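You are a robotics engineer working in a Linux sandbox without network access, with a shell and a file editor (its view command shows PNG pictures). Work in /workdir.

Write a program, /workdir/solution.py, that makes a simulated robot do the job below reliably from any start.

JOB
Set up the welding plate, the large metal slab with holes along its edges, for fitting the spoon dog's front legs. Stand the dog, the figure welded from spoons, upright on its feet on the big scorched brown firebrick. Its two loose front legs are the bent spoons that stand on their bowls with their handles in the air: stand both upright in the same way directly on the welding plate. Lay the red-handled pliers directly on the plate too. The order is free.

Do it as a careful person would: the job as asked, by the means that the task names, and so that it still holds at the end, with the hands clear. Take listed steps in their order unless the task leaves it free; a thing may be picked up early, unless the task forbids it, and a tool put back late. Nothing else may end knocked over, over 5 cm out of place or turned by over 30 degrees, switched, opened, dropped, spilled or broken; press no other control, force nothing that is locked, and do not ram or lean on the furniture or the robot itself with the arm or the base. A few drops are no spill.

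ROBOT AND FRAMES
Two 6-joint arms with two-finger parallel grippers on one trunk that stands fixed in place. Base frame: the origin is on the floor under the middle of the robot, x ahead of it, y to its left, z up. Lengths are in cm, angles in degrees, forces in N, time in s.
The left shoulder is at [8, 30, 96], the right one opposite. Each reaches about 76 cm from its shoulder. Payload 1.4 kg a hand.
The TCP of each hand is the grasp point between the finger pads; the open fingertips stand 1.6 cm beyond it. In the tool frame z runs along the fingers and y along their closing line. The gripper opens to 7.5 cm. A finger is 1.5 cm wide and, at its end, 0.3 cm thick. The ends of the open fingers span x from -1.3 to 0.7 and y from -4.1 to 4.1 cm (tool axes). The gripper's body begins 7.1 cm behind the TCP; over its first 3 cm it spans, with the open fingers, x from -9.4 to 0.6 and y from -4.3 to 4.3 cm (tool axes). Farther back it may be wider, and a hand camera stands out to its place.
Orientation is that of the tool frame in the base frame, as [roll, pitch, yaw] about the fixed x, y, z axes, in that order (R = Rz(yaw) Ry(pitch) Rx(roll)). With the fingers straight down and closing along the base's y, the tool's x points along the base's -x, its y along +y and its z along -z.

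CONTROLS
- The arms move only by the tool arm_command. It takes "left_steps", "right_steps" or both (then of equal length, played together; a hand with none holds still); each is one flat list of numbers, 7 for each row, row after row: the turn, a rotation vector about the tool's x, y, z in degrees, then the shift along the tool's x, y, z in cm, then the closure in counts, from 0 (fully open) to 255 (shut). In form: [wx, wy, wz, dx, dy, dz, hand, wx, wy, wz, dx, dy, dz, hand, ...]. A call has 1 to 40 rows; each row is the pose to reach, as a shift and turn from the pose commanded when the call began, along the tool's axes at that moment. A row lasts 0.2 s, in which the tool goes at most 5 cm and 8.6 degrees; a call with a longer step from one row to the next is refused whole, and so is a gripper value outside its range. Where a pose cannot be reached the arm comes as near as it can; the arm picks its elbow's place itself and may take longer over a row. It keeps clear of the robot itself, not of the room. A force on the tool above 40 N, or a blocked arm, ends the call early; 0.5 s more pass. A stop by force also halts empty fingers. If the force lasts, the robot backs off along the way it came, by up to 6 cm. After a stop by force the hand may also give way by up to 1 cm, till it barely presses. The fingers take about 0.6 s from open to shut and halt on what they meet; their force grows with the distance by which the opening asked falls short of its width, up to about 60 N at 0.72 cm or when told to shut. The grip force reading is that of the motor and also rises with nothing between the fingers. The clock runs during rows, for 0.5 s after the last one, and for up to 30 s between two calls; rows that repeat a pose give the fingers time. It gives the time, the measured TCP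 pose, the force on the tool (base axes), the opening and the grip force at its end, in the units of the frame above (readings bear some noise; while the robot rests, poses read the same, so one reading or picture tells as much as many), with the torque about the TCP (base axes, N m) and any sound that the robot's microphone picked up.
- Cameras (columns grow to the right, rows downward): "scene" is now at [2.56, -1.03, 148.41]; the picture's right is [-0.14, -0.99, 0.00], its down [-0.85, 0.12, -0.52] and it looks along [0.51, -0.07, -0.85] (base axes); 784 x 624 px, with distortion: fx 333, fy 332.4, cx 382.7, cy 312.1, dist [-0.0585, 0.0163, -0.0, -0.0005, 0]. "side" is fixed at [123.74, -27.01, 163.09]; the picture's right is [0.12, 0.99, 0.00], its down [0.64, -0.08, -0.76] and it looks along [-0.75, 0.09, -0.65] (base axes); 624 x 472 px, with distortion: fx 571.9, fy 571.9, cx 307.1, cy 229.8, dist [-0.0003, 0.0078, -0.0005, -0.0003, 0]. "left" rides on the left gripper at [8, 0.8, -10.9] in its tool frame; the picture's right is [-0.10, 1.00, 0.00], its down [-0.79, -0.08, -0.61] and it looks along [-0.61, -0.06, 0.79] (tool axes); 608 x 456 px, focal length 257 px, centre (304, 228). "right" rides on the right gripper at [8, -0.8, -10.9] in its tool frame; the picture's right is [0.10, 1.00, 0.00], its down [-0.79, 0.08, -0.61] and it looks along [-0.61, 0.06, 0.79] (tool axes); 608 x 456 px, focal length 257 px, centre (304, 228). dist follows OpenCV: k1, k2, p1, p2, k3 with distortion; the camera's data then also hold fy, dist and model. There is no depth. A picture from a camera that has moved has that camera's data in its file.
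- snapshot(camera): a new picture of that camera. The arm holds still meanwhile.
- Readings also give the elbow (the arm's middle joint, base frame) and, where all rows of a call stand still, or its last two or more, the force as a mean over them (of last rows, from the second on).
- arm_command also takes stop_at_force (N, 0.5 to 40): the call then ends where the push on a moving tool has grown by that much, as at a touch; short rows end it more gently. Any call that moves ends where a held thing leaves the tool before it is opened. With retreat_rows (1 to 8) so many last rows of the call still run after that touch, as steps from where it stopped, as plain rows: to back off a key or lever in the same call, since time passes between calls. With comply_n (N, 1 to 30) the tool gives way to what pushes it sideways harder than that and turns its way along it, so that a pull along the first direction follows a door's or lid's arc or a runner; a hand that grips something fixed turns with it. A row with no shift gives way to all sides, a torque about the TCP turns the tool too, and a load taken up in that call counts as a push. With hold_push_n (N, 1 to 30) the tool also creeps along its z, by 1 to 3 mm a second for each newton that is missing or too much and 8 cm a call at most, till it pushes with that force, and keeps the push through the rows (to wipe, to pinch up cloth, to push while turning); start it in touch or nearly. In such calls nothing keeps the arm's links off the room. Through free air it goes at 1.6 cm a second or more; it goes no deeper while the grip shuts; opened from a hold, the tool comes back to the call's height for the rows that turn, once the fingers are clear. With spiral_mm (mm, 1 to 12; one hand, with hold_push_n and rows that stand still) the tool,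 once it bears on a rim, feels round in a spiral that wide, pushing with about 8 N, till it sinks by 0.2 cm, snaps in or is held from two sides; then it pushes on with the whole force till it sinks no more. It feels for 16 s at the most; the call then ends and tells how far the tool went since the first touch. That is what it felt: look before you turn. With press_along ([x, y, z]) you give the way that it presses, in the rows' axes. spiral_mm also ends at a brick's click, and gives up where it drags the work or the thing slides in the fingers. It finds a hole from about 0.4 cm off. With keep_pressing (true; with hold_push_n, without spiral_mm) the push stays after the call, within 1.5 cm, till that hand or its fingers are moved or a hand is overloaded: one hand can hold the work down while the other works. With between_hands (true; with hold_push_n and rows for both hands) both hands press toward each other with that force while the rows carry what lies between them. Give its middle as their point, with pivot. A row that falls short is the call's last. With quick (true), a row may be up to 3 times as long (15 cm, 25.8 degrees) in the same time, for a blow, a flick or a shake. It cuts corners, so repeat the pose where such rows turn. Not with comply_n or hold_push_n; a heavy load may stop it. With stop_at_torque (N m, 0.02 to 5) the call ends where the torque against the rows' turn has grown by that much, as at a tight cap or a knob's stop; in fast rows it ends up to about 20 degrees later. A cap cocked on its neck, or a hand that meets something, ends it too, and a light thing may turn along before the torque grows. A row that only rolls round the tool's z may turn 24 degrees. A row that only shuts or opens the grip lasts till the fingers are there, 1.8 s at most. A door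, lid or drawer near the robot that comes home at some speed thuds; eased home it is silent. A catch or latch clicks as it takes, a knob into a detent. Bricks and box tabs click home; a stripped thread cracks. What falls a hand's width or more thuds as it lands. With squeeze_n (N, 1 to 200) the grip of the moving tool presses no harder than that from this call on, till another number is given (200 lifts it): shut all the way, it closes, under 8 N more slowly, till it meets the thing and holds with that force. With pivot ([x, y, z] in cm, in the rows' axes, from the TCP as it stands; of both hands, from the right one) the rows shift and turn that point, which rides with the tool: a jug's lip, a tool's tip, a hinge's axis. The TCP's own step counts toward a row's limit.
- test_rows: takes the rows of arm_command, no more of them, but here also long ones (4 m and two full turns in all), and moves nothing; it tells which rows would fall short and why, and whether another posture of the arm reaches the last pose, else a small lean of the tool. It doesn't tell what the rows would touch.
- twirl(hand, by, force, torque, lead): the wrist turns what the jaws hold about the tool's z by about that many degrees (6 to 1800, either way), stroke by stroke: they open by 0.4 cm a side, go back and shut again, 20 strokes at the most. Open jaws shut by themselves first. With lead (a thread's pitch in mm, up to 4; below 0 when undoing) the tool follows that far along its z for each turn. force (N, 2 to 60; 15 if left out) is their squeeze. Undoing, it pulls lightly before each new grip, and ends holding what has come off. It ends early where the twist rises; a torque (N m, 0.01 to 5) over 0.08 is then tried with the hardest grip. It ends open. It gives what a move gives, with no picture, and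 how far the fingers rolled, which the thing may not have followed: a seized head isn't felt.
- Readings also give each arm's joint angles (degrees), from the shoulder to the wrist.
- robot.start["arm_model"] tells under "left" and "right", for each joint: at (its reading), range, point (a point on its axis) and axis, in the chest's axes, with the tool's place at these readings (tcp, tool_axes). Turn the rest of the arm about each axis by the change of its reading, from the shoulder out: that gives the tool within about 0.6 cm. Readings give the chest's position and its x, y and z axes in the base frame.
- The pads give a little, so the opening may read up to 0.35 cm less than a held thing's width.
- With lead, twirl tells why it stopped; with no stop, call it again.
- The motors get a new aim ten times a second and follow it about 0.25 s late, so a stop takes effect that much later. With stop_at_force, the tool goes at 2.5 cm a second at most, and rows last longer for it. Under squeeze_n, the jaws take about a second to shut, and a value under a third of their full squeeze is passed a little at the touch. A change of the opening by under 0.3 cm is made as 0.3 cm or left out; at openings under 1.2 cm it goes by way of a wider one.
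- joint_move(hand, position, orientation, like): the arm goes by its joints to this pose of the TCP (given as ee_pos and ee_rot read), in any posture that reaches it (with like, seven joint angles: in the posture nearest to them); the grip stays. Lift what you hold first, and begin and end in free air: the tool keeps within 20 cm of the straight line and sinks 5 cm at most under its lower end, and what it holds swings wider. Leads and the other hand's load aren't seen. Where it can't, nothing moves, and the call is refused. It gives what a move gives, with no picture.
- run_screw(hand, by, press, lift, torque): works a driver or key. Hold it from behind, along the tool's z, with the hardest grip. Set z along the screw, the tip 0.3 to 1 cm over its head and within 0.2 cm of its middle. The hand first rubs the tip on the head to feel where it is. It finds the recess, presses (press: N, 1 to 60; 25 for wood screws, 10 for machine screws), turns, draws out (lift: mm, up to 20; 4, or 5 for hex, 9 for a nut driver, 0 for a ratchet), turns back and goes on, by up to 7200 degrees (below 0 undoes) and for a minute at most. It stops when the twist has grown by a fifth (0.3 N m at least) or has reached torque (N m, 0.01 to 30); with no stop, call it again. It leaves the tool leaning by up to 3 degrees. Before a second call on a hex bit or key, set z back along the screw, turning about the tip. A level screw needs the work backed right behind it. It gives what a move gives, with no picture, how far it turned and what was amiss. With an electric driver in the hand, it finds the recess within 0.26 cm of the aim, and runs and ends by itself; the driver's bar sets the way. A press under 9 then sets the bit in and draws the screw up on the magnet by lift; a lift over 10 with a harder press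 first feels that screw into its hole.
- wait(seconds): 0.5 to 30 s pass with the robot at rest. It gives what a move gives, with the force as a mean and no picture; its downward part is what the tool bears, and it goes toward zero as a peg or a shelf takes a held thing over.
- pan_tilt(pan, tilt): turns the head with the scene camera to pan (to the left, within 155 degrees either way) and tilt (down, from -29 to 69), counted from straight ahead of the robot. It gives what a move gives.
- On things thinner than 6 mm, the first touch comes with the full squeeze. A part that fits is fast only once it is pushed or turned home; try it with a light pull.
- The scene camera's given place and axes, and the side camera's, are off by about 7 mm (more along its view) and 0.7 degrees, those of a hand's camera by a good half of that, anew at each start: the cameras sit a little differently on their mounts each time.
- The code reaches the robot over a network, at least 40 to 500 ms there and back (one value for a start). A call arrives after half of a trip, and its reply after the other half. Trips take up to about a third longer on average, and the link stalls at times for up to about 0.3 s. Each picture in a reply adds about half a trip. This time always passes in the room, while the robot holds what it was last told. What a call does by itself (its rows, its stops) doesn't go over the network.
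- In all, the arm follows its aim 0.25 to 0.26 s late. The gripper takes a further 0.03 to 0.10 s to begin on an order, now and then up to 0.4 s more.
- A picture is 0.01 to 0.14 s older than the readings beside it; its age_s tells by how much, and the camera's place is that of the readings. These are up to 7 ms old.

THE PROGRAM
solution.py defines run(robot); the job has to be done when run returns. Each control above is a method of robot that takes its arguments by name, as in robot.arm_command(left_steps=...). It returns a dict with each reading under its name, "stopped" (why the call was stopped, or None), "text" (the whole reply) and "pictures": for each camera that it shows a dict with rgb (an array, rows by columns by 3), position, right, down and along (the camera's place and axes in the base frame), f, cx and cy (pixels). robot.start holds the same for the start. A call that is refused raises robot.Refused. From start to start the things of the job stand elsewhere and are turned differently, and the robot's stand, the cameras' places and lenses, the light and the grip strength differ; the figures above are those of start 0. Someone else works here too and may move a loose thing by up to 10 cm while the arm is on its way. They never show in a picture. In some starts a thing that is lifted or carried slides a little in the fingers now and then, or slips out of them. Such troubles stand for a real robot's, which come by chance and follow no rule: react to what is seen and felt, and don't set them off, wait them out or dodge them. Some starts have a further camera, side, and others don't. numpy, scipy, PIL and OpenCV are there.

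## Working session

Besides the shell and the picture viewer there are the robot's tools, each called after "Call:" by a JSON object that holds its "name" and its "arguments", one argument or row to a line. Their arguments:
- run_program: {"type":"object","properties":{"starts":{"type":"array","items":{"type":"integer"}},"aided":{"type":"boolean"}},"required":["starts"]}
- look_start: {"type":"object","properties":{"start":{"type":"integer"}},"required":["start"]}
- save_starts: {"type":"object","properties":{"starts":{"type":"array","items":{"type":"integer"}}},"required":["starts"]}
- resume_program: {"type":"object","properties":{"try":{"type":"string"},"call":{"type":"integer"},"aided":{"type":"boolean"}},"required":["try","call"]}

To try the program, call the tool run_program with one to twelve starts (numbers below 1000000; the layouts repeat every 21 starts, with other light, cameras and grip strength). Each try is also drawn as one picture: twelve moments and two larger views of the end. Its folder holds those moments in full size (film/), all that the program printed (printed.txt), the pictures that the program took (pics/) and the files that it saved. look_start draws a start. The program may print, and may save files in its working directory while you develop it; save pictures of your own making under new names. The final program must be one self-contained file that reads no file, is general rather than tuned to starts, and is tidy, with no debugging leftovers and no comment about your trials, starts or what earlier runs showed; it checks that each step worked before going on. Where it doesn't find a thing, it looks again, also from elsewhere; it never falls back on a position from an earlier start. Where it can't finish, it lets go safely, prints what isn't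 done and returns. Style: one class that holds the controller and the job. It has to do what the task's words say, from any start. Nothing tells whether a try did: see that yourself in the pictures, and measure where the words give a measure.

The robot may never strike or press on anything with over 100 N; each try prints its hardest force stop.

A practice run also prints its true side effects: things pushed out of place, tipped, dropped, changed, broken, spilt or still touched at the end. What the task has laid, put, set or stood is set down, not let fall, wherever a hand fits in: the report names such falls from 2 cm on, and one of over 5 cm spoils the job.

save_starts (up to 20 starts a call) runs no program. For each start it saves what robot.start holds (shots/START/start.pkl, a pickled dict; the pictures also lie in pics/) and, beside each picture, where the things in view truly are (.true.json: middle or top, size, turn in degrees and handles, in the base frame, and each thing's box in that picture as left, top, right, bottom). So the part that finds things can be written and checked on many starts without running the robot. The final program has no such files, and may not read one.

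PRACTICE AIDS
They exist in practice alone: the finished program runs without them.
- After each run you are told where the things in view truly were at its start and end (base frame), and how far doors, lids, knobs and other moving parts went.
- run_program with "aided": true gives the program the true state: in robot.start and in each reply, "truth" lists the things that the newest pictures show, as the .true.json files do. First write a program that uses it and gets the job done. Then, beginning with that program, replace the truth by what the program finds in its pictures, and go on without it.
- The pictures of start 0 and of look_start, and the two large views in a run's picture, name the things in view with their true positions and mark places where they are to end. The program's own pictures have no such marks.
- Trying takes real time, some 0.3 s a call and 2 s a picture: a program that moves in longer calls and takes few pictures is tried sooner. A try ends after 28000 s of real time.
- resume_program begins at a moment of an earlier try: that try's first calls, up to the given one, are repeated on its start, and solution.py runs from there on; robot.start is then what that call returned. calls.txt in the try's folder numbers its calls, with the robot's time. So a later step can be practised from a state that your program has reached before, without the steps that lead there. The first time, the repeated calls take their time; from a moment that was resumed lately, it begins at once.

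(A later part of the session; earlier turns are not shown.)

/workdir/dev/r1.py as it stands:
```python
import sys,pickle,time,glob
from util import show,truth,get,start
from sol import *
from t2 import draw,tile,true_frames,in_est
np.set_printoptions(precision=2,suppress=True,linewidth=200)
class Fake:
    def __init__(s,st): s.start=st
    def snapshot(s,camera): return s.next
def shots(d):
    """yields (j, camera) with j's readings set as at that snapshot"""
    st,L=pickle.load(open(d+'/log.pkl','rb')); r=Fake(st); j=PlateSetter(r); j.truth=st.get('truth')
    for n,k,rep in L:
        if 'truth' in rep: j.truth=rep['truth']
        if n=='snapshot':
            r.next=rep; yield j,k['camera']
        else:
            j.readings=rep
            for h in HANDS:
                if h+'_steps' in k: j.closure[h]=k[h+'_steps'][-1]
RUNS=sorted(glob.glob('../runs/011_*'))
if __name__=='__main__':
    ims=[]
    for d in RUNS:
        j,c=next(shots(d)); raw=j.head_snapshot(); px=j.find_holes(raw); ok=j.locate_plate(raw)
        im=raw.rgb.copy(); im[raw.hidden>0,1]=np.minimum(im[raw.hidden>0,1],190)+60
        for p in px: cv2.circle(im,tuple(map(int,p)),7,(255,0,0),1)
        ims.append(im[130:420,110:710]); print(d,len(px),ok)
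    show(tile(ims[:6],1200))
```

```bash
cd /workdir; cat src/p6_survey.py src/p7_plan.py
```

```text
    # ------------------------------------------------------------ finding the things

    def slabs(self):
        """The outline and height of the bench's part in reach, of the plate and of the brick."""
        plate = self.plate_corners()
        front = plate[:, 0].min() - 2
        slabs = {'bench': (np.array([[front, -65], [80, -65], [80, 52], [front, 52]]), self.ground_level()),
                 'plate': (plate, self.plate_pose()[2, 3])}
        if 'brick' in self.things:
            top = apply(self.things['brick'], np.c_[BRICK_TOP, [BRICK_HEIGHT] * 4])
            slabs['brick'] = top[:, :2], top[0, 2]
        return slabs

    def ground_under(self, points):
        """The height of what lies beneath points."""
        heights = self.ground_level()
        for corners, top in self.slabs().values():
            heights = np.where(inside_by(corners, points) > 0, top, heights)
        return heights

    def rest_of(self, name):
        """The one of a thing's resting poses that is nearest to how it lies."""
        return max(self.models[name].rests, key=lambda rest: rest[2, :3] @ self.things[name][2, :3])

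    def balls_of(self, name, frame=None):
        balls = self.models[name].balls
        return np.c_[apply(self.things[name] if frame is None else frame, balls[:, :3]), balls[:, 3]]

    def balls_apart_from(self, name=None):
        return np.vstack([self.balls_of(other) for other in self.things if other != name] + [np.zeros(4)])

    def fit(self, model, views, frame, spread=(0, 0, 6, .6, .6, 0), sigmas=(1.6, 1.), count=60, stiffness=0.):
        """The best fit near a pose; the spread is in base axes."""
        origin = pose(frame[:3, 3])
        rest = inverse(origin) @ frame
        score, found = climb(lambda frames, sigma: shape_score(views, model.parts, frames @ rest, sigma),
                             origin, spread, sigmas, self.rng, stiffness=stiffness, count=count)
        return Fit(score, found @ rest, model)

    def search(self, name, model, rest, views, around=None):
        """The best fit of a resting thing near a pose or anywhere in reach, apart from the other things."""
        head, how = views[0], model.search
        places = np.mgrid[25:80:how.grid, -65:52:how.grid].reshape(2, -1).T
        if around is not None:
            places = places[np.linalg.norm(places - around[:2, 3], axis=1) < 13]
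        places = np.c_[places, self.ground_under(places)][inside_by(self.slabs()['bench'][0], places) > 0]
        grey = channel(head, 'grey')
        contrast = np.sqrt(blurred((blurred(grey, .8) - blurred(grey, 5)) ** 2, head.focal[0] / 65))
        places = places[look_up(head, contrast, places, 0) >= how.contrast]
        taken = cKDTree(self.balls_apart_from(name)[:, :3])
        places = places[taken.query(places)[0] > 1.5]
        starts = candidates(views if model is LEG else [head], model.parts, rest, places,
                            how.sigma, how.spacing, 24 if around is None else 8)
        fits = [self.fit(model, views, start) for start in starts]
        return best_fit(self.novelty(name, fit) for fit in fits if taken.query(fit.frame[:3, 3])[0] > 1.5)

    def novelty(self, name, fit):
        """A fit without the part of its score that the place had while the thing was seen elsewhere."""
        earlier = self.sightings.get(name)
        if earlier is None or alike(fit.frame, earlier.frame, 2.5, 30):
            return fit
        before = self.fit(fit.model, earlier.views, fit.frame, (0, 0, 1, .15, .15, 0), (1.,), 20).score
        return fit._replace(score=fit.score - max(before - .08, 0))

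    def best_form(self, name, views, frame):
        """The best fit of any of a thing's forms close to a pose."""
        return best_fit(self.fit(form, views, frame, (0, 0, 3, .4, .4, 0), (1.6, 1., .9), 80) for form in MODELS[name])

    def find(self, name, views):
        """Finds a thing anew: as it was last seen or nearby, else in any form nearby, else anywhere."""
        model, forms, last = self.models[name], MODELS[name], self.things.get(name)
        needed = model.search.score
        found = best_fit([])
        if last is not None and name not in self.dropped:
            found = best_fit([self.best_form(name, views, last), self.search(name, model, self.rest_of(name), views, last)])
            if found.score >= .7 * needed and alike(found.frame, last, 1.2, 10):
                needed = 0
        if found.score < needed and last is not None:
            found = best_fit(self.search(name, form, rest, views, last) for form in forms[::2] for rest in form.rests)
        for form in forms[::3]:
            if found.score < needed:
                found = self.search(name, form, np.eye(4), views)
        self.note('found', name, found.score, found.frame)
        if found.score < needed:
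            self.unseen.add(name)
            return
        _, self.things[name], self.models[name] = self.best_form(name, views, found.frame)
        self.unseen.discard(name)

    def map_odds(self, head):
        """Marks where other odds and ends lie around."""
        mask = self.clutter.copy()
        blot(mask, head, self.balls_apart_from() + [0, 0, 0, .9], 0)
        for name, (corners, top) in list(self.slabs().items())[1:]:
            depth, blur = (BRICK_HEIGHT, 5) if name == 'brick' else (PLATE_THICKNESS, 3)
            rims = np.int32(project(head, np.vstack([np.c_[corners, [z] * 4] for z in (top, top - depth)])).round())
            sides = cv2.fillConvexPoly(np.zeros_like(mask), cv2.convexHull(rims), 1)
            if name == 'plate':
                cv2.fillConvexPoly(sides, rims[:4], 0)
            mask[cv2.dilate(sides, disc(blur)) > 0] = 0
        pixels = np.argwhere(cv2.morphologyEx(mask, cv2.MORPH_OPEN, np.ones((2, 2), np.uint8)))[:, ::-1]
        points = np.unique(np.round(self.ground_points(head, pixels)[0] * [2, 2, 10]), axis=0) / [2, 2, 10]
        points = np.vstack([points[inside_by(self.slabs()['bench'][0], points) > 0] + .4 * UP, np.zeros(3)])
        self.odds = np.c_[points, np.full(len(points), .2)]

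    def hand_views(self, *hands):
        """The views of those hand cameras that could be calibrated."""
        return [view for view, matched in map(self.hand_look, hands) if matched]

    def survey(self):
        """Brings the hands to rest and finds everything anew, from further places if need be."""
        for hand in HANDS:
            self.travel(hand, REST[hand])
        self.set_overview(self.head_snapshot())
        views = self.hand_views(*HANDS)
        views.insert(0, self.head_view(self.overview, self.state))
        for name in MODELS:
            self.find(name, views)
        for lookouts in zip(*LOOKOUTS.values()):
            missing = [name for name in MODELS if name in self.unseen]
            if missing:
                for hand, lookout in zip(HANDS, lookouts):
                    if self.arm_risk(hand, lookout) < 1:
                        self.travel(hand, lookout)
                        views += self.hand_views(hand)
                        self.travel(hand, REST[hand])
                for name in missing:
                    self.find(name, views)
        kept = [view._replace(cache={}) for view in views[:3]]
        self.sightings.update({name: Sighting(self.things[name], kept) for name in set(MODELS) - self.unseen})
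        self.map_odds(views[0])

    def note(self, *what):
        pass


    # ------------------------------------------------------------ planning

    def crowding(self, centres, radii, obstacles, floor=0., room=4.):
        """The risk that balls touch an obstacle, the odds and ends or a slab that is higher than a
        floor. The centres may be a stack of sets; the floor may differ from ball to ball."""
        risk = 0
        for balls, comfortable, tight in ((obstacles, room, 1.6), (self.odds, room / 3, .1)):
            distances, nearest = cKDTree(balls[:, :3]).query(centres, distance_upper_bound=comfortable + 6)
            risk += contact_risk((distances - np.r_[balls[:, 3], 0][nearest] - radii).min(-1), comfortable, tight)
        for corners, top in self.slabs().values():
            gaps = np.maximum(-inside_by(corners, centres) - .7, centres[..., 2] - top) - radii
            risk += contact_risk(np.where(top > floor + .5, gaps, np.inf).min(-1), 2, .9)
        return risk

    def arm_risk(self, hand, tool, opening=FULL_OPENING, working_on=None, floor=0., load=None, sag=0.):
        """The risk of a collision at a tool pose, or at each in a stack. The arm may come close to the
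        thing that it works on, and its fingers to that thing's floor. A load is that thing's pose in
        the tool. A moving arm sags below its pose, and strays sideways by a third of that."""
        other = HANDS[hand == 'left']
        centres, radii = arm_balls(hand, tool, opening)
        if load is not None:
            balls = self.models[working_on].balls
            centres = np.concatenate([centres, apply(tool @ load, balls[:, :3])], -2)
            radii = np.r_[radii, balls[:, 3]]
        obstacles = np.vstack([self.balls_apart_from(working_on),
                               np.c_[arm_balls(other, self.tool_pose(other), FULL_OPENING)]])
        floors = np.where(np.arange(len(radii)) < FINGER_BALLS, floor, 0)
        return self.crowding(centres - sag * UP, radii + sag / 3, obstacles, floors)

    def grasp_risks(self, name, hand, grasp, frames):
        """For a thing at each of some poses, the risk of coming to it or leaving it, and of lifting it."""
        tools = frames @ grasp.frame
        risks = reach_risk(hand, drawn_in(hand, tools, 1, LIFT)) / 2 + RULED_OUT * (reach_margin(hand, tools) < 0)
        free = risks < RULED_OUT
        floors = self.ground_under(frames[free, :3, 3])[:, None]
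        stages = [tools[free] @ pose((0, 0, -back)) for back in (0, STANDOFF / 2, STANDOFF)]
        risks[free] += np.max([reach_risk(hand, stage) + self.arm_risk(hand, stage, grasp.opening, name, floors)
                               for stage in stages], 0)
        return risks

    def route(self, hand, start, end, opening, working_on=None, load=None):
        """The cost and the poses of the safest way between two tool poses. A load is not swung
        about, and is kept as low as may be."""
        distances = [np.linalg.norm((tool[:3, 3] - ARM_BASE[hand])[:2]) for tool in (start, end)]
        routes = []
        for rise, radius in itertools.product((0, 3, 5, 7, 11, 16), np.unique(np.minimum(RADII, max(distances)))):
            level = min(start[2, 3], end[2, 3]) + rise
            first, last = (drawn_in(hand, tool, max(distance - radius, 0), max(level - tool[2, 3], 0))
                           for tool, distance in zip((start, end), distances))
            across = sweep(hand, first, last) if load is None else line(first, last, 1.5)
            path = np.concatenate([line(start, first, 1.5), across, line(last, end, 1.5)])
            risks = risk_of(reach_margin(hand, path) - .4, 1.8) + self.arm_risk(
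                hand, path, opening, working_on, load=load, sag=.6 if load is None else 1.5)
            blocked = risks >= RULED_OUT
            cost = np.minimum(risks, RULED_OUT).sum() / 7 + len(path) / 100 + RULED_OUT * blocked[3:].sum()
            if load is not None:
                points = apply(path @ load, self.models[working_on].balls[:, :3])
                cost += np.maximum(points[..., 2].min(1) - self.ground_under(points.mean(1)) - 5, 0).sum() / 200
            routes.append((cost, path))
        return min(routes, key=lambda entry: entry[0])

    def spots(self, name, support, rest, step, turn_step):
        """Free poses for a resting thing on a slab, and how little each one is to be liked."""
        model = self.models[name]
        corners, top = self.slabs()[support]
        places = np.mgrid[25:80:step, -65:52:step].reshape(2, -1).T
        places = places[inside_by(corners, places) > 1]
        frames = np.repeat([standing(0, 0, top, yaw) for yaw in range(0, 360, turn_step)], len(places), 0)
        frames[:, :2, 3] = np.tile(places, (360 // turn_step, 1))
        costs = 2 * risk_of(inside_by(corners, apply(frames, footprint(model, rest))).min(-1) - 1, 3)
        frames, costs = frames[costs < RULED_OUT] @ rest, costs[costs < RULED_OUT]
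        balls = model.balls[::3]
        costs += self.crowding(apply(frames, balls[:, :3]), balls[:, 3] + .7, self.balls_apart_from(name), top, 8)
        return frames[costs < RULED_OUT], costs[costs < RULED_OUT]

    def goal_choices(self, name, hand, grasp, goals, costs, count):
        """The best few goals for a thing that is held in a given way, each with its cost."""
        cosines = ((goals[:, :3, :3] * self.things[name][:3, :3]).sum((1, 2)) - 1) / 2
        rough = costs + np.arccos(np.clip(cosines, -1, 1)) / 10
        best = np.argsort(rough + reach_risk(hand, goals @ grasp.frame))[:400]
        totals = rough[best] + self.grasp_risks(name, hand, grasp, goals[best])
        return [(totals[i], goals[best[i]]) for i in np.argsort(totals)[:count] if totals[i] < RULED_OUT]

    def ways_to_hold(self, name):
        return itertools.product(HANDS, grasps_at_rest(self.models[name], self.rest_of(name)))

    def ways_to_take(self, name):
        """The cost, hand and grasp of each way in which a thing can be taken where it is."""
        ways = [(grasp.cost + self.grasp_risks(name, hand, grasp, self.things[name][None])[0], hand, grasp)
                for hand, grasp in self.ways_to_hold(name)]
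        return [way for way in ways if way[0] < RULED_OUT]

    def best_move(self, name, goals, costs):
        """The safest way for one arm to take a thing to one of some goals, or None."""
        moves = [Move(taking + cost, name, hand, grasp, goal, goals, costs)
                 for taking, hand, grasp in self.ways_to_take(name)
                 for cost, goal in self.goal_choices(name, hand, grasp, goals, costs, 2)]
        checked = []
        for move in sorted(moves, key=lambda move: move.cost):
            if len(checked) < 5:
                hand, grasp = move.hand, move.grasp
                taking, leaving = (frame @ grasp.frame for frame in (self.things[name], move.goal))
                cost = (self.route(hand, REST[hand], taking @ pose((0, 0, -STANDOFF)), grasp.opening)[0]
                        + self.route(hand, drawn_in(hand, taking, 1, LIFT), drawn_in(hand, leaving, 1, LIFT),
                                     grasp.widths[1], name, inverse(grasp.frame))[0])
                if cost < RULED_OUT:
                    checked.append(move._replace(cost=move.cost + cost))
        return min(checked, key=lambda move: move.cost, default=None)

    def stopovers(self, name, goals, costs):
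        """Spots to put a thing down on the way, with the cost of going on from there to a goal."""
        spots, own = map(np.concatenate, zip(*(self.spots(name, slab, self.rest_of(name), 2, 20)
                                               for slab in ('plate', 'bench'))))
        own += self.ground_under(spots[:, :3, 3]) < self.ground_level() + 1
        ways_on = [(grasp.cost + cost, hand, grasp) for hand, grasp in self.ways_to_hold(name)
                   for cost, _ in self.goal_choices(name, hand, grasp, goals, costs, 1)]
        rough = own.copy()
        for ways in (self.ways_to_take(name), ways_on):
            spots, own, rough = (values[rough < RULED_OUT] for values in (spots, own, rough))
            rough += least([cost + reach_risk(hand, spots @ grasp.frame) for cost, hand, grasp in ways])
        best = np.argsort(rough)[:800]
        total = own[best] + least([cost + self.grasp_risks(name, hand, grasp, spots[best])
                                   for cost, hand, grasp in ways_on])
        return spots[best][total < RULED_OUT], total[total < RULED_OUT]

    def in_place(self, name):
        """Whether a thing has been seen standing properly, and wholly, on the support that the job names."""
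        if name in self.unseen or SUPPORTS[name] not in self.slabs():
            return False
        frame, (corners, top) = self.things[name], self.slabs()[SUPPORTS[name]]
        return (tilt_of(frame) < 10 and abs(frame[2, 3] - top) < .5
                and inside_by(corners, apply(frame, footprint(self.models[name], np.eye(4)))).min() > 0)

    def room_left(self, name, frames):
        """How far a leg at a pose would stand outside the zone of the arm that is yet to bring the pliers."""
        if self.models[name] is not LEG or 'pliers' in self.unseen or self.in_place('pliers'):
            return np.full(frames.shape[:-2], np.inf)
        base = min(ARM_BASE.values(), key=lambda base: np.linalg.norm(base - self.things['pliers'][:3, 3]))
        return np.linalg.norm(frames[..., :2, 3] - base[:2], axis=-1) - ARM_ZONE

    def goals(self, name):
        """The poses in which a thing may end, and their costs."""
        spots, costs = self.spots(name, SUPPORTS[name], np.eye(4), 1.5, 10)
        totals = costs + risk_of(self.room_left(name, spots) - 1.5, 10)
        free = totals < RULED_OUT
        return (spots[free], totals[free]) if free.any() else (spots, costs)

    def next_move(self):
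        """The move to make next, straight to a goal or to a stopover; None if there is none."""
        for name, support in SUPPORTS.items():
            if self.unseen & {name, support} or self.attempts[name] >= MOST_ATTEMPTS:
                continue
            if self.in_place(name) and name not in self.dropped and self.room_left(name, self.things[name]) > 0:
                continue
            goals, costs = self.goals(name)
            moves = [self.best_move(name, goals, costs)]
            detour = STOPOVER_COST * (1 + self.attempts[name] / 2)
            if not self.in_place(name) and (moves[0] is None or moves[0].cost > detour):
                spots, onward = self.stopovers(name, goals, costs)
                moves.append(self.best_move(name, spots, onward + detour))
            if any(moves):
                return min(filter(None, moves), key=lambda move: move.cost)
        return None
```

```bash
cd /workdir; cat src/p8_motion.py src/p9_job.py; cat dev/fl.py dev/e6.py
```

```text
    # ------------------------------------------------------------ moving

    def command(self, hand, poses, openings=None):
        """Plays commanded poses as rows, one each; the fingers may change their opening row by row."""
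        closures = [self.closure[hand]] * len(poses) if openings is None else [
            round(255 * (1 - opening / FULL_OPENING)) for opening in openings]
        for first in range(0, len(poses), 40):
            rows = []
            for target, closure in zip(poses[first:first + 40], closures[first:]):
                step = inverse(self.commanded[hand]) @ target
                rows += [float(value) for value in (*turn_of(step[:3, :3]), *step[:3, 3], closure)]
            try:
                self.readings = self.robot.arm_command(**{hand + '_steps': rows})
            except self.robot.Refused as refusal:
                raise Trouble(f'the {hand} arm refused a move: {refusal}') from refusal
            self.commanded[hand], self.closure[hand] = target, closure
            stopped = self.readings['stopped'] or 'out of reach' * ('out of reach' in self.readings['text'])
            if stopped:
                self.commanded[hand] = self.read_pose(hand)
                raise (Slip if 'left the tool' in stopped else Trouble)(f'the {hand} arm stopped: {stopped}')

    def follow(self, hand, path, speed):
        """Moves the tool through true poses at up to speed cm a row, starting and ending gently."""
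        knots = [self.commanded[hand]] + [self.reading_for(hand, tool) for tool in path]
        twists = np.array([twist_between(a, b) for a, b in zip(knots, knots[1:])])
        run = np.r_[0, np.cumsum(np.maximum(np.linalg.norm(twists[:, :3], axis=1) / 2,
                                            np.linalg.norm(twists[:, 3:], axis=1)) + 1e-6)]
        count = int(run[-1] / speed) + 3
        pace = np.minimum(np.minimum(np.arange(1, count + 1), np.arange(count, 0, -1)) * .35, 1)
        places = np.interp(np.cumsum(pace) / pace.sum() * run[-1], run, np.arange(len(knots)))
        starts = np.minimum(places.astype(int), len(twists) - 1)
        self.command(hand, [nudge(knots[i], twists[i] * (place - i)) for i, place in zip(starts, places)])

    def go_straight(self, hand, tool, speed=1.5):
        self.follow(hand, line(self.tool_pose(hand), tool), speed)

    def travel(self, hand, tool, tries=3):
        """Takes an empty hand to a pose on the safest way."""
        try:
            if not alike(self.tool_pose(hand), tool, 1.5, 4):
                self.follow(hand, self.route(hand, self.tool_pose(hand), tool, self.opening(hand))[1], 3.5)
        except Trouble:
            if tries == 1:
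                raise
            self.travel(hand, tool, tries - 1)

    def settle(self, hand, tool):
        """Makes up for what the soft joints fall short of a pose."""
        for _ in range(2):
            miss = twist_between(self.tool_pose(hand), tool)
            if np.linalg.norm(miss[3:]) < .15 or np.linalg.norm(miss[3:]) > 2.5:
                break
            self.command(hand, [nudge(self.commanded[hand], .8 * miss)] * 2)

    def set_opening(self, hand, *openings):
        self.command(hand, [self.commanded[hand]] * (len(openings) + 2), openings + openings[-1:] * 2)

    def touch_down(self, hand, tool):
        """Lowers the hand from just above a pose until it sinks no further."""
        self.go_straight(hand, raised(tool, .9), 1.)
        self.settle(hand, raised(tool, .9))
        heights = [self.tool_pose(hand)[2, 3]]
        while heights[-1] > tool[2, 3] - 2:
            self.command(hand, [raised(self.commanded[hand], -.4)])
            heights.append(self.tool_pose(hand)[2, 3])
            steps = 3 if heights[-1] < tool[2, 3] + .5 else 6
            if len(heights) > steps and heights[-1 - steps] - heights[-1] < .12 * steps:
                break
        self.note('down', np.array(heights) - tool[2, 3])

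    def ease_off(self, hand):
        """Takes the downward push off."""
        self.command(hand, [raised(self.commanded[hand], self.read_pose(hand)[2, 3] - self.commanded[hand][2, 3])] * 2)

    # ------------------------------------------------------------ handling

    def close_views(self):
        """What the head and both hands see, with the clamp hidden since it may stand in front."""
        views = [self.hand_look(hand)[0] for hand in HANDS]
        views.insert(0, self.head_view(self.head_snapshot(), self.state))
        if 'clamp' in self.things:
            for view in views:
                blot(view.hidden, view, self.balls_of('clamp'), 1)
        return views

    def check_others(self, name, views):
        """Makes sure that the things besides the one at hand are still where they were."""
        hidden = np.maximum(self.overview.hidden, views[0].hidden)
        for frame in (self.things[name], self.load_pose() if self.hold else self.things[name]):
            blot(hidden, views[0], self.balls_of(name, frame) + [0, 0, 0, .8], 1)
        pair = [view._replace(hidden=hidden, cache={}) for view in (self.head_view(self.overview, self.state), views[0])]
        for other in [other for other in self.things if other not in {name, *self.unseen, *self.doubted}]:
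            before, now = (shape_score([view], self.models[other].parts, self.things[other][None], 1.2)[0] for view in pair)
            self.note('other', other, before, now)
            if before > .15 and now < before / 3:
                self.doubted.add(other)
                self.find(other, views)
                raise Trouble(f'the {other} seems to have been moved')

    def approach(self, move):
        """Brings the open hand in front of a thing, and finds the thing exactly from there."""
        name, hand, grasp = move.name, move.hand, move.grasp
        self.set_opening(hand, grasp.opening)
        self.travel(hand, self.things[name] @ grasp.frame @ pose((0, 0, -STANDOFF)))
        views = self.close_views()
        found = self.fit(self.models[name], views, self.things[name], (0, 0, 3, .5, .5, 0), (2.5, 1.5, 1., .8), 120, .005)
        self.note('near', name, found.score, found.frame)
        if found.score < found.model.search.score * .85 or not alike(found.frame, self.things[name], 1.5, 15):
            self.find(name, views)
            raise Trouble(f'the {name} is no longer where it was')
        self.things[name] = found.frame
        self.check_others(name, views)

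    def grip(self, move):
        name, hand, grasp = move.name, move.hand, move.grasp
        tool = self.things[name] @ grasp.frame
        if apply(tool, FINGERTIPS)[:, 2].min() < self.ground_under(tool[:3, 3]) + .5:
            self.touch_down(hand, tool)
        else:
            self.go_straight(hand, tool)
            self.settle(hand, tool)
        self.set_opening(hand, *np.arange(grasp.opening - .7, grasp.widths[0], -.7), 0)
        self.things[name] = self.things[name] @ grasp.twist
        self.hold, self.load = move, inverse(self.tool_pose(hand)) @ self.things[name]
        self.note('gripped', name, self.opening(hand), self.things[name])
        if not self.width_fits():
            self.let_go()
            raise Trouble(f'the fingers have not shut on the {name} properly')

    def width_fits(self):
        """Whether the shut fingers stand as far apart as the held thing is wide."""
        least_width, most_width = self.hold.grasp.widths
        return least_width <= self.opening(self.hold.hand) <= most_width

    def load_pose(self):
        return self.tool_pose(self.hold.hand) @ self.load

    def load_height(self):
        """How high the held thing's lowest part is above what lies beneath it."""
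        balls = self.balls_of(self.hold.name, self.load_pose())
        return (balls[:, 2] - self.ground_under(balls)).min()

    def lift(self):
        hand = self.hold.hand
        above = drawn_in(hand, self.tool_pose(hand), 1, LIFT)
        self.go_straight(hand, raised(above, .5), 1.)
        self.settle(hand, above)

    def measure_load(self, views):
        """Measures how the held thing sits in the fingers, where it may have slid down or swung.
        Tells whether the pictures show it."""
        name, tool = self.hold.name, self.tool_pose(self.hold.hand)

        def score(model):
            return lambda tools, sigma: shape_score(views, model.parts, tools @ self.load, sigma)

        def refined(start, model=self.models[name]):
            return Fit(*climb(score(model), start, (2, 4, 2, .4, .25, .4), (3, 2, 1.2, .8), self.rng,
                              stiffness=.003, count=120), model)

        slid = [nudge(tool, np.r_[swing * tool[:3, 1], -drop * UP])
                for drop in (0, .8, 1.6, 2.4) for swing in range(-32, 33, 8) if drop or swing]
        slid.sort(key=lambda start: -score(self.models[name])(start[None], 3)[0])
        found, other = best_fit(refined(tool, form) for form in MODELS[name]), best_fit(map(refined, slid[:3]))
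        if other.score > 1.15 * found.score + .01:
            found = other
        self.note('load', name, found.score, found.frame @ self.load)
        seen = found.score >= found.model.search.score * .7
        if seen:
            self.load, self.models[name] = inverse(tool) @ found.frame @ self.load, found.model
        return seen

    def check_load(self):
        """Makes sure that the thing hangs in the fingers."""
        views = self.close_views()
        seen = self.measure_load(views)
        if self.load_height() < .5 or not (seen or self.width_fits()):
            raise Trouble(f'the {self.hold.name} does not hang in the fingers')
        self.check_others(self.hold.name, views)

    def route_with_load(self, goal):
        name, hand = self.hold.name, self.hold.hand
        return self.route(hand, self.tool_pose(hand), drawn_in(hand, goal @ inverse(self.load), 1, LIFT),
                          self.opening(hand), name, self.load)

    def goal_for_load(self):
        """The best of the move's goals for the thing as it really sits in the fingers."""
        move = self.hold
        choices = self.goal_choices(move.name, move.hand, move.grasp._replace(frame=inverse(self.load)),
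                                    move.goals, move.costs, 6)
        cost, goal = min(((cost + self.route_with_load(goal)[0], goal) for cost, goal in choices),
                         key=lambda entry: entry[0], default=(np.inf, None))
        self.note('goal', cost, goal)
        if cost >= 2 * RULED_OUT:
            raise Trouble(f'the {move.name} cannot be set down as it is held')
        return goal

    def carry(self, goal):
        """Takes the held thing to just above a pose."""
        path = self.route_with_load(goal)[1]
        self.follow(self.hold.hand, path, 2.)
        self.settle(self.hold.hand, path[-1])

    def set_down(self, goal):
        """Stands the held thing at a pose and lets go of it. The dog tips forward easily, so the
        front finger stays close to its tail while the fingers open."""
        name, hand = self.hold.name, self.hold.hand
        self.touch_down(hand, goal @ inverse(self.load))
        self.ease_off(hand)
        self.things[name] = goal
        self.dropped.discard(name)
        self.note('landed', name, self.load_pose())
        if name == 'dog' and tilt_of(goal) < 10:
            self.set_opening(hand, .7)
            self.command(hand, [pose(.5 * goal[:3, 0]) @ self.commanded[hand]] * 2)
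        self.let_go()
        self.note('released', name)

    def let_go(self):
        hand, opening = self.hold.hand, self.hold.grasp.opening
        self.hold = None
        self.set_opening(hand, *np.arange(max(self.opening(hand), .7) + .5, opening, .35), opening)

    def back_off(self, hand, distance):
        self.go_straight(hand, self.tool_pose(hand) @ pose((0, 0, -distance)))

    def make(self, move):
        """Takes a thing to a goal, and chooses the goal anew where the thing has slid on the way."""
        self.approach(move)
        self.grip(move)
        self.lift()
        self.check_load()
        for _ in range(3):
            goal, load = self.goal_for_load(), self.load
            self.carry(goal)
            self.check_load()
            if alike(load, self.load, 1.5, 7):
                break
        self.set_down(goal)
        self.back_off(move.hand, STANDOFF)

    def put_back(self):
        """Returns the held thing to where it was taken from."""
        place = self.things[self.hold.name]
        if not alike(self.load_pose(), place, 5, 30):
            self.carry(place)
        self.set_down(place)

    def put_down_here(self):
        self.set_down(raised(self.load_pose(), -self.load_height()))

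    def recover(self, move, trouble):
        """Ends a move that went wrong, with the hand empty and clear."""
        for remedy in (self.put_back, self.put_down_here):
            if self.hold and not isinstance(trouble, Slip):
                try:
                    remedy()
                except Trouble as further_trouble:
                    trouble = further_trouble
        if self.hold and isinstance(trouble, Slip):
            self.things[move.name] = raised(self.load_pose(), -self.load_height())
            self.dropped.add(move.name)
        if self.hold:
            self.let_go()
        self.back_off(move.hand, 4)

    # ------------------------------------------------------------ the job

    def start_up(self):
        """Lifts the hands out of the head's view and calibrates the cameras and the arms."""
        for hand in HANDS:
            start = self.tool_pose(hand)
            back = pose((-6, 0, 6)) @ start
            high = pose((27, 1.2 * ARM_BASE[hand][1], 105), pointing(0, 25))
            self.follow(hand, np.concatenate([line(start, back), sweep(hand, back, high), sweep(hand, high, REST[hand])]), 3.5)
        for pan, tilt in HEAD_AIMS:
            self.readings = self.robot.pan_tilt(pan=pan, tilt=tilt)
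            picture = self.head_snapshot()
            if self.locate_plate(picture):
                break
        else:
            raise Trouble('the welding plate was not found')
        self.set_overview(picture)
        for hand in HANDS:
            for lookout in (*LOOKOUTS[hand], REST[hand]):
                self.follow(hand, sweep(hand, self.tool_pose(hand), lookout), 3.5)
                if lookout is not REST[hand]:
                    self.hand_look(hand)

    def move_things(self):
        """Makes one move after another, and looks at the whole bench after each."""
        while True:
            self.survey()
            move = self.next_move()
            if move is None:
                return
            self.attempts[move.name] += 1
            self.note('move', move)
            try:
                self.make(move)
            except Trouble as trouble:
                self.note('trouble', trouble)
                self.recover(move, trouble)

    def work(self):
        try:
            self.start_up()
            self.move_things()
        except Trouble as trouble:
            print(f'Cannot go on: {trouble}.')
        for name, support in SUPPORTS.items():
            if not self.in_place(name):
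                print(f'Not done: the {name} has not been seen in its place on the {support}.')


def run(robot):
    PlateSetter(robot).work()
from rp import *
def loadfall(d):
    D=pickle.load(open(glob.glob('../runs/%s*/fall.pkl'%d)[0],'rb'))
    for k in('before','views'): D[k]=[View(*v) for v in D[k]]
    j=PlateSetter(Fake(start(0))); j.state=D['state']; j.things=dict(D['things']); j.unseen=set(); j.sightings={D['name']:Sighting(D['old'],D['before'])}
    return D,j
def crop(v,p,half,size=300):
    c=project(v,p); r=half*v.focal[0]/np.linalg.norm(p-v.frame[:3,3]); k=size/2/r
    M=np.array([[k,0,size/2-k*c[0]],[0,k,size/2-k*c[1]]]); im=cv2.warpAffine(v.rgb,M,(size,size),flags=cv2.INTER_CUBIC); return im,M
def sheet(views,p,half,items=(),size=300,cols=4):
    ims=[]
    for v in views:
        im,M=crop(v,p,half,size)
        for parts,F,col in items:
            eye=apply(inverse(F),v.frame[:3,3]); e=outline(parts,eye,np.linalg.norm(eye)/v.focal[0],.6)
            for q in project(v,apply(F,e.points))@M[:,:2].T+M[:,2]: cv2.circle(im,(int(round(q[0])),int(round(q[1]))),1,col,-1)
        ims.append(im)
    while len(ims)%cols: ims.append(0*ims[0])
    show(np.vstack([np.hstack(ims[i:i+cols]) for i in range(0,len(ims),cols)]))
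if __name__=='__main__':
    D,j=loadfall('024'); sheet(D['views'],np.array([66,5,94.]),17)
def which(robot,runs):
    for run_ in runs:
        L=pickle.load(open('/workdir/runs/%s/log2.pkl'%run_,'rb'))[1]
        for i,(n,k,rep) in enumerate(L,1):
            if n=='arm_command' and np.allclose(rep['left_ee_pos'],robot.start['left_ee_pos'],atol=.06) and np.allclose(rep['right_ee_pos'],robot.start['right_ee_pos'],atol=.06) and abs(rep['time_s']-robot.start['time_s'])<3: return run_,i
def close_lookouts(s,point,count=3):
    out=[]
    for hand in HANDS:
        cand=[]
        for az in range(-90,91,15):
            for lean in (0,15,30,45):
                for dist in (22,27,32):
                    R=pointing(az,lean); cam=pose(rotation=R)@CAMERA_IN_TOOL[hand]
                    look=unit(cam[:3,2]-.5*cam[:3,1])
                    tool=pose(point-dist*look-cam[:3,3],R)
                    if tool[2,3]>point[2]+12: cand.append((reach_risk(hand,tool)+s.arm_risk(hand,tool,sag=1)+dist/30,tool,az,lean))
        cand.sort(key=lambda c:c[0]); ch=[]
        for c in cand:
            if c[0]<2.2 and len(ch)<count and all(not alike(c[1],d[1],100,28) for d in ch): ch.append(c)
        out+=[(hand,c[1],c[2:]) for c in ch]
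    return out
def run(robot):
    RUN,CALL=which(robot,['022_start207','022_start208']); DROP=True; print(RUN,CALL)
    r,s,m=restore(robot,RUN,CALL); h=m.hand; name=m.name; before=s.sightings[name].views; old=s.things[name]
    try:
        s.hold=m; P=raised(s.load_pose(),-s.load_height())
        s.go_straight(h,nudge(s.tool_pose(h),np.r_[28*s.load_pose()[:3,0],0,0,1.5]))
        if DROP: s.set_opening(h,1.5,3.8); r.wait(seconds=1.5)
        s.hold=None; s.back_off(h,4); s.things[name]=P
        for hand in HANDS: s.travel(hand,REST[hand])
        s.set_overview(s.head_snapshot()); views=[s.hand_look(k)[0] for k in HANDS]; views.insert(0,s.head_view(s.overview,s.state)); T=r.truth; tell(s,h,'fallen',KINDS[name])
        for hand,tool,tag in close_lookouts(s,P[:3,3]):
            s.travel(hand,tool); v,ok=s.hand_look(hand); views.append(v); print(hand[0],tag,int(ok),end=' '); s.travel(hand,REST[hand])
        strip=lambda V:[tuple(v._replace(cache={})) for v in V]
        pickle.dump(dict(before=strip(before),views=strip(views),P=P,old=old,truth=T,state=s.state,things=s.things,name=name),open('fall.pkl','wb'))
    except Exception: print(traceback.format_exc()[-600:])
    save(r,s)
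```

```bash
cd /workdir; cat dev/hook2.py dev/an2.py dev/hook3.py; cat dev/rp.py; du -sh runs; df -h . | tail -1
```

```text
# ======== dev helpers
import pickle, time, traceback
np.set_printoptions(precision=2,suppress=True,linewidth=200)
OFF={'leg':('bent spoon leg',(-.45,0)),'dog':('spoon dog',(5,0)),'pliers':('pliers',(0,1.)),'brick':('scorched firebrick',(1.7,.7))}
class Spy:
    def __init__(s,r): s.r=r; s.start=r.start; s.Refused=r.Refused; s.log=[]; s.truth=r.start.get('truth'); s.n=0
    def __getattr__(s,n):
        def f(**k):
            rep=getattr(s.r,n)(**k); s.n+=1
            if 'truth' in rep: s.truth=rep['truth']
            q=dict(rep)
            if q.get('pictures'): q['pictures']={c:{a:b for a,b in p.items() if a!='rgb'} for c,p in q['pictures'].items()}
            s.log.append((n,k,q)); return rep
        return f
class X(PlateSetter):
    notes=[]
    def note(s,*a):
        s.notes.append((s.robot.n,time.process_time(),tuple(tuple(x._replace(grasp=tuple(x.grasp)))[:5] if isinstance(x,Move) else str(x) if isinstance(x,Exception) else x for x in a),s.state.copy(),dict(s.things),None if s.load is None else s.load.copy()))
        if a[0]=='trouble': print(s.robot.n,a[1])
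    def head_snapshot(s):
        s.note('head',s.covariance.copy()); return super().head_snapshot()
def run(robot):
    r=Spy(robot); s=X(r)
    try: s.work()
    except Exception: print(traceback.format_exc()[-600:])
    st={k:v for k,v in r.start.items() if k!='pictures'}
    pickle.dump((st,r.log,s.notes),open('log2.pkl','wb'))
"""anomalies only: troubles, things that moved while not held, slides in the fingers, weak scores"""
from an import *
def brief(d):
    d,st,L,N,TR=loadlog(d); out=[]; moves=[]; holds=[]; cur=None; weak={}
    for n,t,a,state,things,load in N:
        k=a[0]
        if k=='move': cur=a[1]; moves.append(cur[1][:3]+cur[2][0].upper())
        if k=='gripped': holds.append([n-1,None,cur[1],cur[2]])
        if k in('released','trouble') and holds and (holds[-1][1] is None or k=='released'): holds[-1][1]=n
        if k=='trouble': out.append('!!%d %s'%(n,a[1]))
        if k in('found','near','load'):
            r=a[2]/SEARCHES[KINDS[a[1]]].score; key=k+':'+a[1][:3]
            if r<{'found':1.02,'near':1.1,'load':.72}[k]: weak[key]=min(weak.get(key,9),round(a[2],2))
        if k in('near','load','found') and TR[0] and a[3] is not None:
            e=cmp(a[3],KINDS[a[1]],TR[n],est2true(state,TR))
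            if e and e[0]!='(':
                v=np.array(e.split()[0].split(','),float); y=float(e.split()[1][1:])
                if np.linalg.norm(v)>1.3 or abs(y)>12: out.append('err%d %s %s %.2f %s'%(n,k,a[1][:3],a[2],e))
    if TR[0]:
        known=[dict(t) for t in TR[0]]
        for n in range(1,len(TR)):
            h=next((h for h in holds if h[0]<=n<=(h[1] or 999)),None)
            for t in TR[n]:
                same=[q for q in known if q['name']==t['name']]
                if not same: known.append(dict(t)); continue
                q=min(same,key=lambda q:np.linalg.norm(np.subtract(q['centre'],t['centre']))); dd=np.linalg.norm(np.subtract(q['centre'],t['centre']))
                multi=sum(x['name']==t['name'] for x in TR[n])
                if h and OFF[KINDS[h[2]]][0]==t['name']:
                    continue
                if multi>len(same): known.append(dict(t)); continue
                after=[h for h in holds if h[1] and 0<n-h[1]<=8 and OFF[KINDS[h[2]]][0]==t['name']]
                if after:
                    if dd>.01: known=[x for x in known if x['name']!=t['name']]+[dict(x) for x in TR[n] if x['name']==t['name']]
                    continue
                if dd>.35 or abs((q.get('yaw',0)-t.get('yaw',0)+180)%360-180)>4 and dd<3:
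                    if not(t['name'] in('teaspoon','spoon handle','tablespoon') and dd>3): out.append('mv%d %s %.1f y%d t%d'%(n,t['name'],dd,(t.get('yaw',0)-q.get('yaw',0)+180)%360-180,t.get('tilt',0)))
                    q.update(t)
        for a_,b_,name,hand in holds:
            rel=[]
            for n in range(a_+2,(b_ or len(L))-2):
                rep=L[n-1][2]
                if hand+'_ee_pos' not in rep or 'truth' not in rep or rep[hand+'_gripper_force']<15: continue
                tl=pose(rep[hand+'_ee_pos'],Rotation.from_euler('xyz',rep[hand+'_ee_rot'],degrees=True).as_matrix()); ts=get(TR[n],OFF[KINDS[name]][0])
                if not ts: continue
                t=min(ts,key=lambda t:np.linalg.norm(tl[:3,3]-t['centre']))
                if np.linalg.norm(tl[:3,3]-t['centre'])<14: rel.append(np.r_[apply(inverse(tl),np.array(t['centre'])),t['tilt']])
            if rel:
                rel=np.array(rel); sp=np.linalg.norm(rel[:,:3]-rel[0,:3],axis=1).max()
                if sp>1.3 or rel[:,3].max()>6: out.append('slide%d %s %.1f t%d'%(a_,name[:3],sp,rel[:,3].max()))
    print(d[-12:],' '.join(moves),'|',weak or '','; '.join(out))
if __name__=='__main__':
    for d in sys.argv[1:]: brief(d)


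def restore(robot,run,call):
    st,L,N=pickle.load(open('/workdir/runs/%s/log2.pkl'%run,'rb')); r=Spy(robot); s=X(r)
    nt=[x for x in N if x[0]<=call][-1]; s.state=nt[3].copy(); s.things=dict(nt[4]); s.load=nt[5]; s.unseen=set(); s.covariance=[x for x in N if x[2][0]=='head' and x[0]<=call][-1][2][1].copy()
    s.readings=st; s.commanded={h:s.read_pose(h) for h in HANDS}
    import glob
    files=[f for f in sorted(glob.glob('/workdir/runs/%s/pics/*.png'%run)) if '/000_' not in f]; k_=0; mv=[x for x in N if x[2][0]=='move' and x[0]<=call][-1]
    shots=[i for i,l in enumerate(L[:mv[0]]) if l[0]=='snapshot']; first=max(i for i in shots if L[i][1]['camera']=='scene'); views=[]
    for i,(n,k,rep) in enumerate(L[:call]):
        if n!='snapshot': s.readings=rep
        else:
            if first<=i<first+3:
                c=k['camera']; p=dict(rep['pictures'][c]); p['rgb']=cv2.imread(files[k_])[...,::-1].copy(); s.snapshot=lambda c:make_view(p)
                if c=='scene': s.set_overview(PlateSetter.head_snapshot(s)); views.append(s.head_view(s.overview,s.state))
                else: views.append(s.hand_look(c)[0])
                del s.snapshot
            k_+=1
        for h in HANDS:
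            if h+'_steps' in k:
                w=k[h+'_steps'][-7:]; s.closure[h]=w[6]; s.commanded[h]=s.read_pose(h) if rep['stopped'] or 'out of reach' in rep['text'] else s.commanded[h]@pose(w[3:6],turn(*w[:3]))
    now=s.things; s.things=dict(mv[4]); s.sightings={n:Sighting(F,views) for n,F in s.things.items()}; s.map_odds(views[0]); s.things=now
    s.state=nt[3].copy(); c,name,hand,g,goal=mv[2][1]; move=Move(c,name,hand,Grasp(*g),goal,*s.goals(name))
    return r,s,move
def save(r,s): pickle.dump(({k:v for k,v in r.start.items() if k!='pictures'},r.log,s.notes),open('log2.pkl','wb'))
def tell(s,h,tag,name):
    ts=[t for t in s.robot.truth if t['name']==OFF[name][0]]; p=s.tool_pose(h)[:3,3]; t=min(ts,key=lambda t:np.linalg.norm(p-t['centre']))
    print(tag,'z%.1f w%.2f'%(p[2],s.opening(h)),t['centre'],t['yaw'],t['tilt'],t['foot_top_z'][0],end='; ')
from an import *
class Rep:
    def __init__(s,d):
        s.d,s.st,s.L,s.N,s.TR=loadlog(d)
    def ctl(s,n):
        """controller as it was at the first note at or after call n"""
        nt=next((x for x in s.N if x[0]>=n),s.N[-1]); j=PlateSetter(Fake(s.st)); j.state=nt[3].copy(); j.things=dict(nt[4]); j.load=nt[5]
        j.covariance=[x for x in s.N if x[2][0]=='head' and x[0]<=max(n,5)][-1][2][1].copy()
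        for name,k,rep in s.L[:n]:
            if name!='snapshot': j.readings=rep
            for h in HANDS:
                if h+'_steps' in k: j.closure[h]=k[h+'_steps'][-1]
        return j
    def pic(s,n):
        name,k,rep=s.L[n-1]; c=k['camera']; p=dict(rep['pictures'][c]); p['rgb']=cv2.imread([f for f in sorted(glob.glob(s.d+'/pics/*.png')) if '/000_' not in f][s.snaps(1,n).index(n)])[...,::-1].copy(); return c,p
    def view(s,n,j=None):
        j=j or s.ctl(n); c,p=s.pic(n); j.robot.next={'pictures':{c:p}}
        if c=='scene': return j.head_view(j.head_snapshot(),j.state)
        raw=make_view(p); j.mask_gripper(c,raw); rd=raw.frame@inverse(CAMERA_IN_TOOL[c])
        return raw._replace(frame=nudge(rd,joint_effect(c,rd)@j.state[JOINTS[c]]+j.state[SLACK[c]])@j.camera_mount(c,j.state))
    def snaps(s,a,b): return [n for n in range(a,b+1) if s.L[n-1][0]=='snapshot']
    def note(s,k,n): return next(x for x in s.N if x[0]>=n and x[2][0]==k)
    def true(s,n,kind,j):
        E=inverse(est2true(j.state,s.TR)); return [E@F for F in true_frames(s.TR[n],kind)]
def over(v,items,crop=None,k=2):
    im=cv2.resize(v.rgb,None,fx=k,fy=k,interpolation=cv2.INTER_CUBIC); hid=cv2.resize(v.hidden,None,fx=k,fy=k)>0; im[hid,2]=np.minimum(im[hid,2],200)+55; P=[]
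    for kind,F,col in items:
        eye=apply(inverse(F),v.frame[:3,3]); e=outline(SHAPES[kind],eye,np.linalg.norm(eye)/v.focal[0],.4); px=(project(v,apply(F,e.points))+.5)*k-.5; P.append(px)
        for p in px: cv2.circle(im,(int(round(p[0])),int(round(p[1]))),1,col,-1)
    if crop:
        P=np.vstack(P); lo=np.clip(P.min(0)-crop*k,0,np.array(im.shape[1::-1])-20).astype(int); hi=np.maximum(P.max(0)+crop*k,20).astype(int); im=im[lo[1]:hi[1],lo[0]:hi[0]]
    return im
G_,R_,Y_=(0,255,0),(255,0,0),(255,255,0)
2.3G	runs
/dev/vda        252G  4.1G   78G   5% /
```

```bash
cd /workdir; cat dev/an.py; cat dev/mock.py; grep -n "note(" src/*.py
```

```text
import sys,pickle,glob,json
from r1 import *
from t2 import OFF
def loadlog(d):
    d=d if '/' in d else sorted(glob.glob('../runs/*_start'+d))[-1]
    st,L,N=pickle.load(open(d+'/log2.pkl','rb')); TR=[st.get('truth')]
    for n,k,rep in L: TR.append(rep.get('truth',TR[-1]))
    return d,st,L,N,TR
def est2true(state,TR):
    c=get(TR[0],'welding plate')[0]['centre']; x,y,z,yaw=state[PLATE]
    return standing(c[0],c[1],87,0)@inverse(standing(x,y,87+z,yaw))
def cmp(F,kind,T,E):
    """error of estimated frame against the nearest true thing: dx dy dz dyaw | est tilt/true tilt"""
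    if F is None or kind not in OFF or T is None: return ''
    G=E@F; c=apply(G,np.array([-OFF[kind][1][0],-OFF[kind][1][1],{'leg':6.1,'dog':9.2,'pliers':.8,'brick':1.5}[kind]]))
    ts=get(T,OFF[kind][0])
    if not ts: return '(unseen)'
    t=min(ts,key=lambda t:np.linalg.norm(c-t['centre'])); d=c-t['centre']
    return '%.1f,%.1f,%.1f y%.0f t%.0f/%.0f'%(*d,(yaw_of(G)-t['yaw']-90*(kind=='brick')+180)%360-180,tilt_of(G),t['tilt'])
def report(d,found=False):
    d,st,L,N,TR=loadlog(d); print(d,len(L),'cpu',round(N[-1][1])); line_=''
    for n,t,a,state,things,load in N:
        E=est2true(state,TR) if TR[0] else None; T=TR[n]; k=a[0]
        if k=='found':
            if found or a[2]<SEARCHES[KINDS[a[1]]].score+.04: line_+=' [%s %.2f %s]'%(a[1][:3],a[2],cmp(a[3],KINDS[a[1]],T,E))
        elif k=='move':
            if line_: print(line_)
            c,name,hand,g,goal=a[1]; tl=things[name]@g[0]
            line_='%d %s%s %.1f az%d l%d w%.1f (%d,%d)>(%d,%d):'%(n,name[:3],hand[0].upper(),c,np.degrees(np.arctan2(tl[1,2],tl[0,2])),180-tilt_of(tl),g[2][0],*things[name][:2,3],*goal[:2,3])
        elif k=='near': line_+=' near %.2f %s;'%(a[2],cmp(a[3],KINDS[a[1]],T,E))
        elif k=='gripped': line_+=' w%.2f %s;'%(a[2],cmp(a[3],KINDS[a[1]],T,E))
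        elif k=='load': line_+=' load %.2f %s;'%(a[2],cmp(a[3],KINDS[a[1]],T,E))
        elif k=='goal': line_+=' g%.1f%s;'%(a[1],'' if a[2] is None else '(%d,%d)'%tuple(a[2][:2,3]))
        elif k=='down': line_+=' dn%d %.1f;'%(len(a[1]),a[1][-1])
        elif k=='landed': line_+=' land %s;'%cmp(a[2],KINDS[a[1]],T,E)
        elif k=='released': line_+=' rel %s;'%cmp(things[a[1]],KINDS[a[1]],T,E)
        elif k=='trouble': line_+=' !!%d %s'%(n,a[1])
        elif k=='other':
            if a[2]>.15 and a[3]<a[2]*.55: line_+=' o[%s %.2f>%.2f]'%(a[1][:3],a[2],a[3])
        elif k not in('head','carry','goal'): line_+=' %s;'%(a,)
    print(line_)
if __name__=='__main__':
    for d in sys.argv[1:]:
        if d!='-f': report(d,'-f' in sys.argv)
"""kinematic mock: exercises the control flow (vision results are overridden by the truth)"""
from g1 import *
import itertools
class Rob:
    class Refused(Exception): pass
    def __init__(s,w,ev):
        s.T=dict(w.things); s.w=w; s.pose={h:REST[h].copy() for h in HANDS}; s.cmd=dict(s.pose); s.wd=dict.fromkeys(HANDS,7.5); s.held=None; s.n=0; s.ev=ev; s.lifts=0
        s.pics=start(0)['pictures']; s.start=s.read()
    def read(s,stopped=None):
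        r=dict(stopped=stopped,text='')
        for h in HANDS: r[h+'_ee_pos']=s.pose[h][:3,3].copy(); r[h+'_ee_rot']=Rotation.from_matrix(s.pose[h][:3,:3]).as_euler('xyz',degrees=True); r[h+'_gripper_width']=s.wd[h]
        return r
    def snapshot(s,camera): return {'pictures':{camera:s.pics[camera]}}
    def arm_command(s,**k):
        s.n+=1; (key,rows),=k.items(); h=key[:-6]; base=s.cmd[h]; prev=base
        for w in np.reshape(rows,(-1,7)):
            t=base@pose(w[3:6],turn(*w[:3])); assert alike(t,prev,5,8.6),'step'; prev=t; s.cmd[h]=t
            if reach_margin(h,t)<-.2: print('REACH',reach_margin(h,t))
            P=apply(t,FINGERTIPS)
            if s.held: P=np.vstack([P,apply(t@s.held[1],s.j.models[s.held[0]].balls[:,:3])-[0,0,.7*(s.held[0]=='pliers')]])
            t=raised(t,max((s.w.ground_under(P)-P[:,2]).max(),0)); s.pose[h]=t; o=7.5*(1-w[6]/255)
            if s.held:
                n=s.held[0]; s.T[n]=t@s.held[1]; s.steps+=1
                if o>1.5 or(o>.5 and s.wd[h]<.5): s.held=None; s.wd[h]=o
                elif s.ev.get('slip')==(s.lifts,s.steps):
                    F=s.T[n]; s.T[n]=standing(*F[:2,3],s.w.ground_under(F[:3,3]),yaw_of(F))@s.j.models[n].rests[s.ev.get('rest',0)]; s.held=None; s.wd[h]=0; s.cmd[h]=t; return s.read('the held thing left the tool')
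                elif s.ev.get('stop')==(s.lifts,s.steps): s.cmd[h]=t; return s.read('force')
            else:
                if o<.1 and s.wd[h]>.1:
                    for n in SUPPORTS:
                        if np.linalg.norm(apply(s.T[n],s.j.models[n].balls[:,:3])-t[:3,3],axis=1).min()<2: s.held=n,inverse(t)@s.T[n]; s.lifts+=1; s.steps=0; o=np.mean(s.cur.grasp.widths)
                s.wd[h]=o
        return s.read()
class M(PlateSetter):
    def note(s,*a):
        if a[0]=='move': s.robot.cur=a[1]; print(desc(s,a[1]),end=' ',flush=True)
        if a[0]=='trouble': print('!!',a[1],end=' ')
    def start_up(s): s.state=s.robot.w.state; s.odds=s.robot.w.odds
    def hand_look(s,h): return s.snapshot(h),True
    def map_odds(s,h): pass
    def find(s,n,v):
        F=s.robot.T[n]; s.things[n]=F; s.unseen.discard(n); r=s.rest_of(n); G=F@inverse(r); s.things[n]=standing(*G[:2,3],s.ground_under(G[:3,3]) if n in SUPPORTS else G[2,3],yaw_of(G))@r
    def fit(s,m,v,F,*a): return Fit(1,F,m)
    def measure_load(s,v): l=s.load; super().measure_load(v); s.load=l; return True
if __name__=='__main__':
    r=Rob(world(int(sys.argv[1])),eval(sys.argv[2]) if len(sys.argv)>2 else {}); j=r.j=M(r); j.work(); print('calls',r.n)
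src/p6_survey.py:83:        self.note('found', name, found.score, found.frame)
src/p6_survey.py:133:    def note(self, *what):
src/p8_motion.py:69:        self.note('down', np.array(heights) - tool[2, 3])
src/p9_job.py:20:            self.note('other', other, before, now)
src/p9_job.py:33:        self.note('near', name, found.score, found.frame)
src/p9_job.py:51:        self.note('gripped', name, self.opening(hand), self.things[name])
src/p9_job.py:93:        self.note('load', name, found.score, found.frame @ self.load)
src/p9_job.py:119:        self.note('goal', cost, goal)
src/p9_job.py:138:        self.note('landed', name, self.load_pose())
src/p9_job.py:143:        self.note('released', name)
src/p9_job.py:224:            self.note('move', move)
src/p9_job.py:228:                self.note('trouble', trouble)
```

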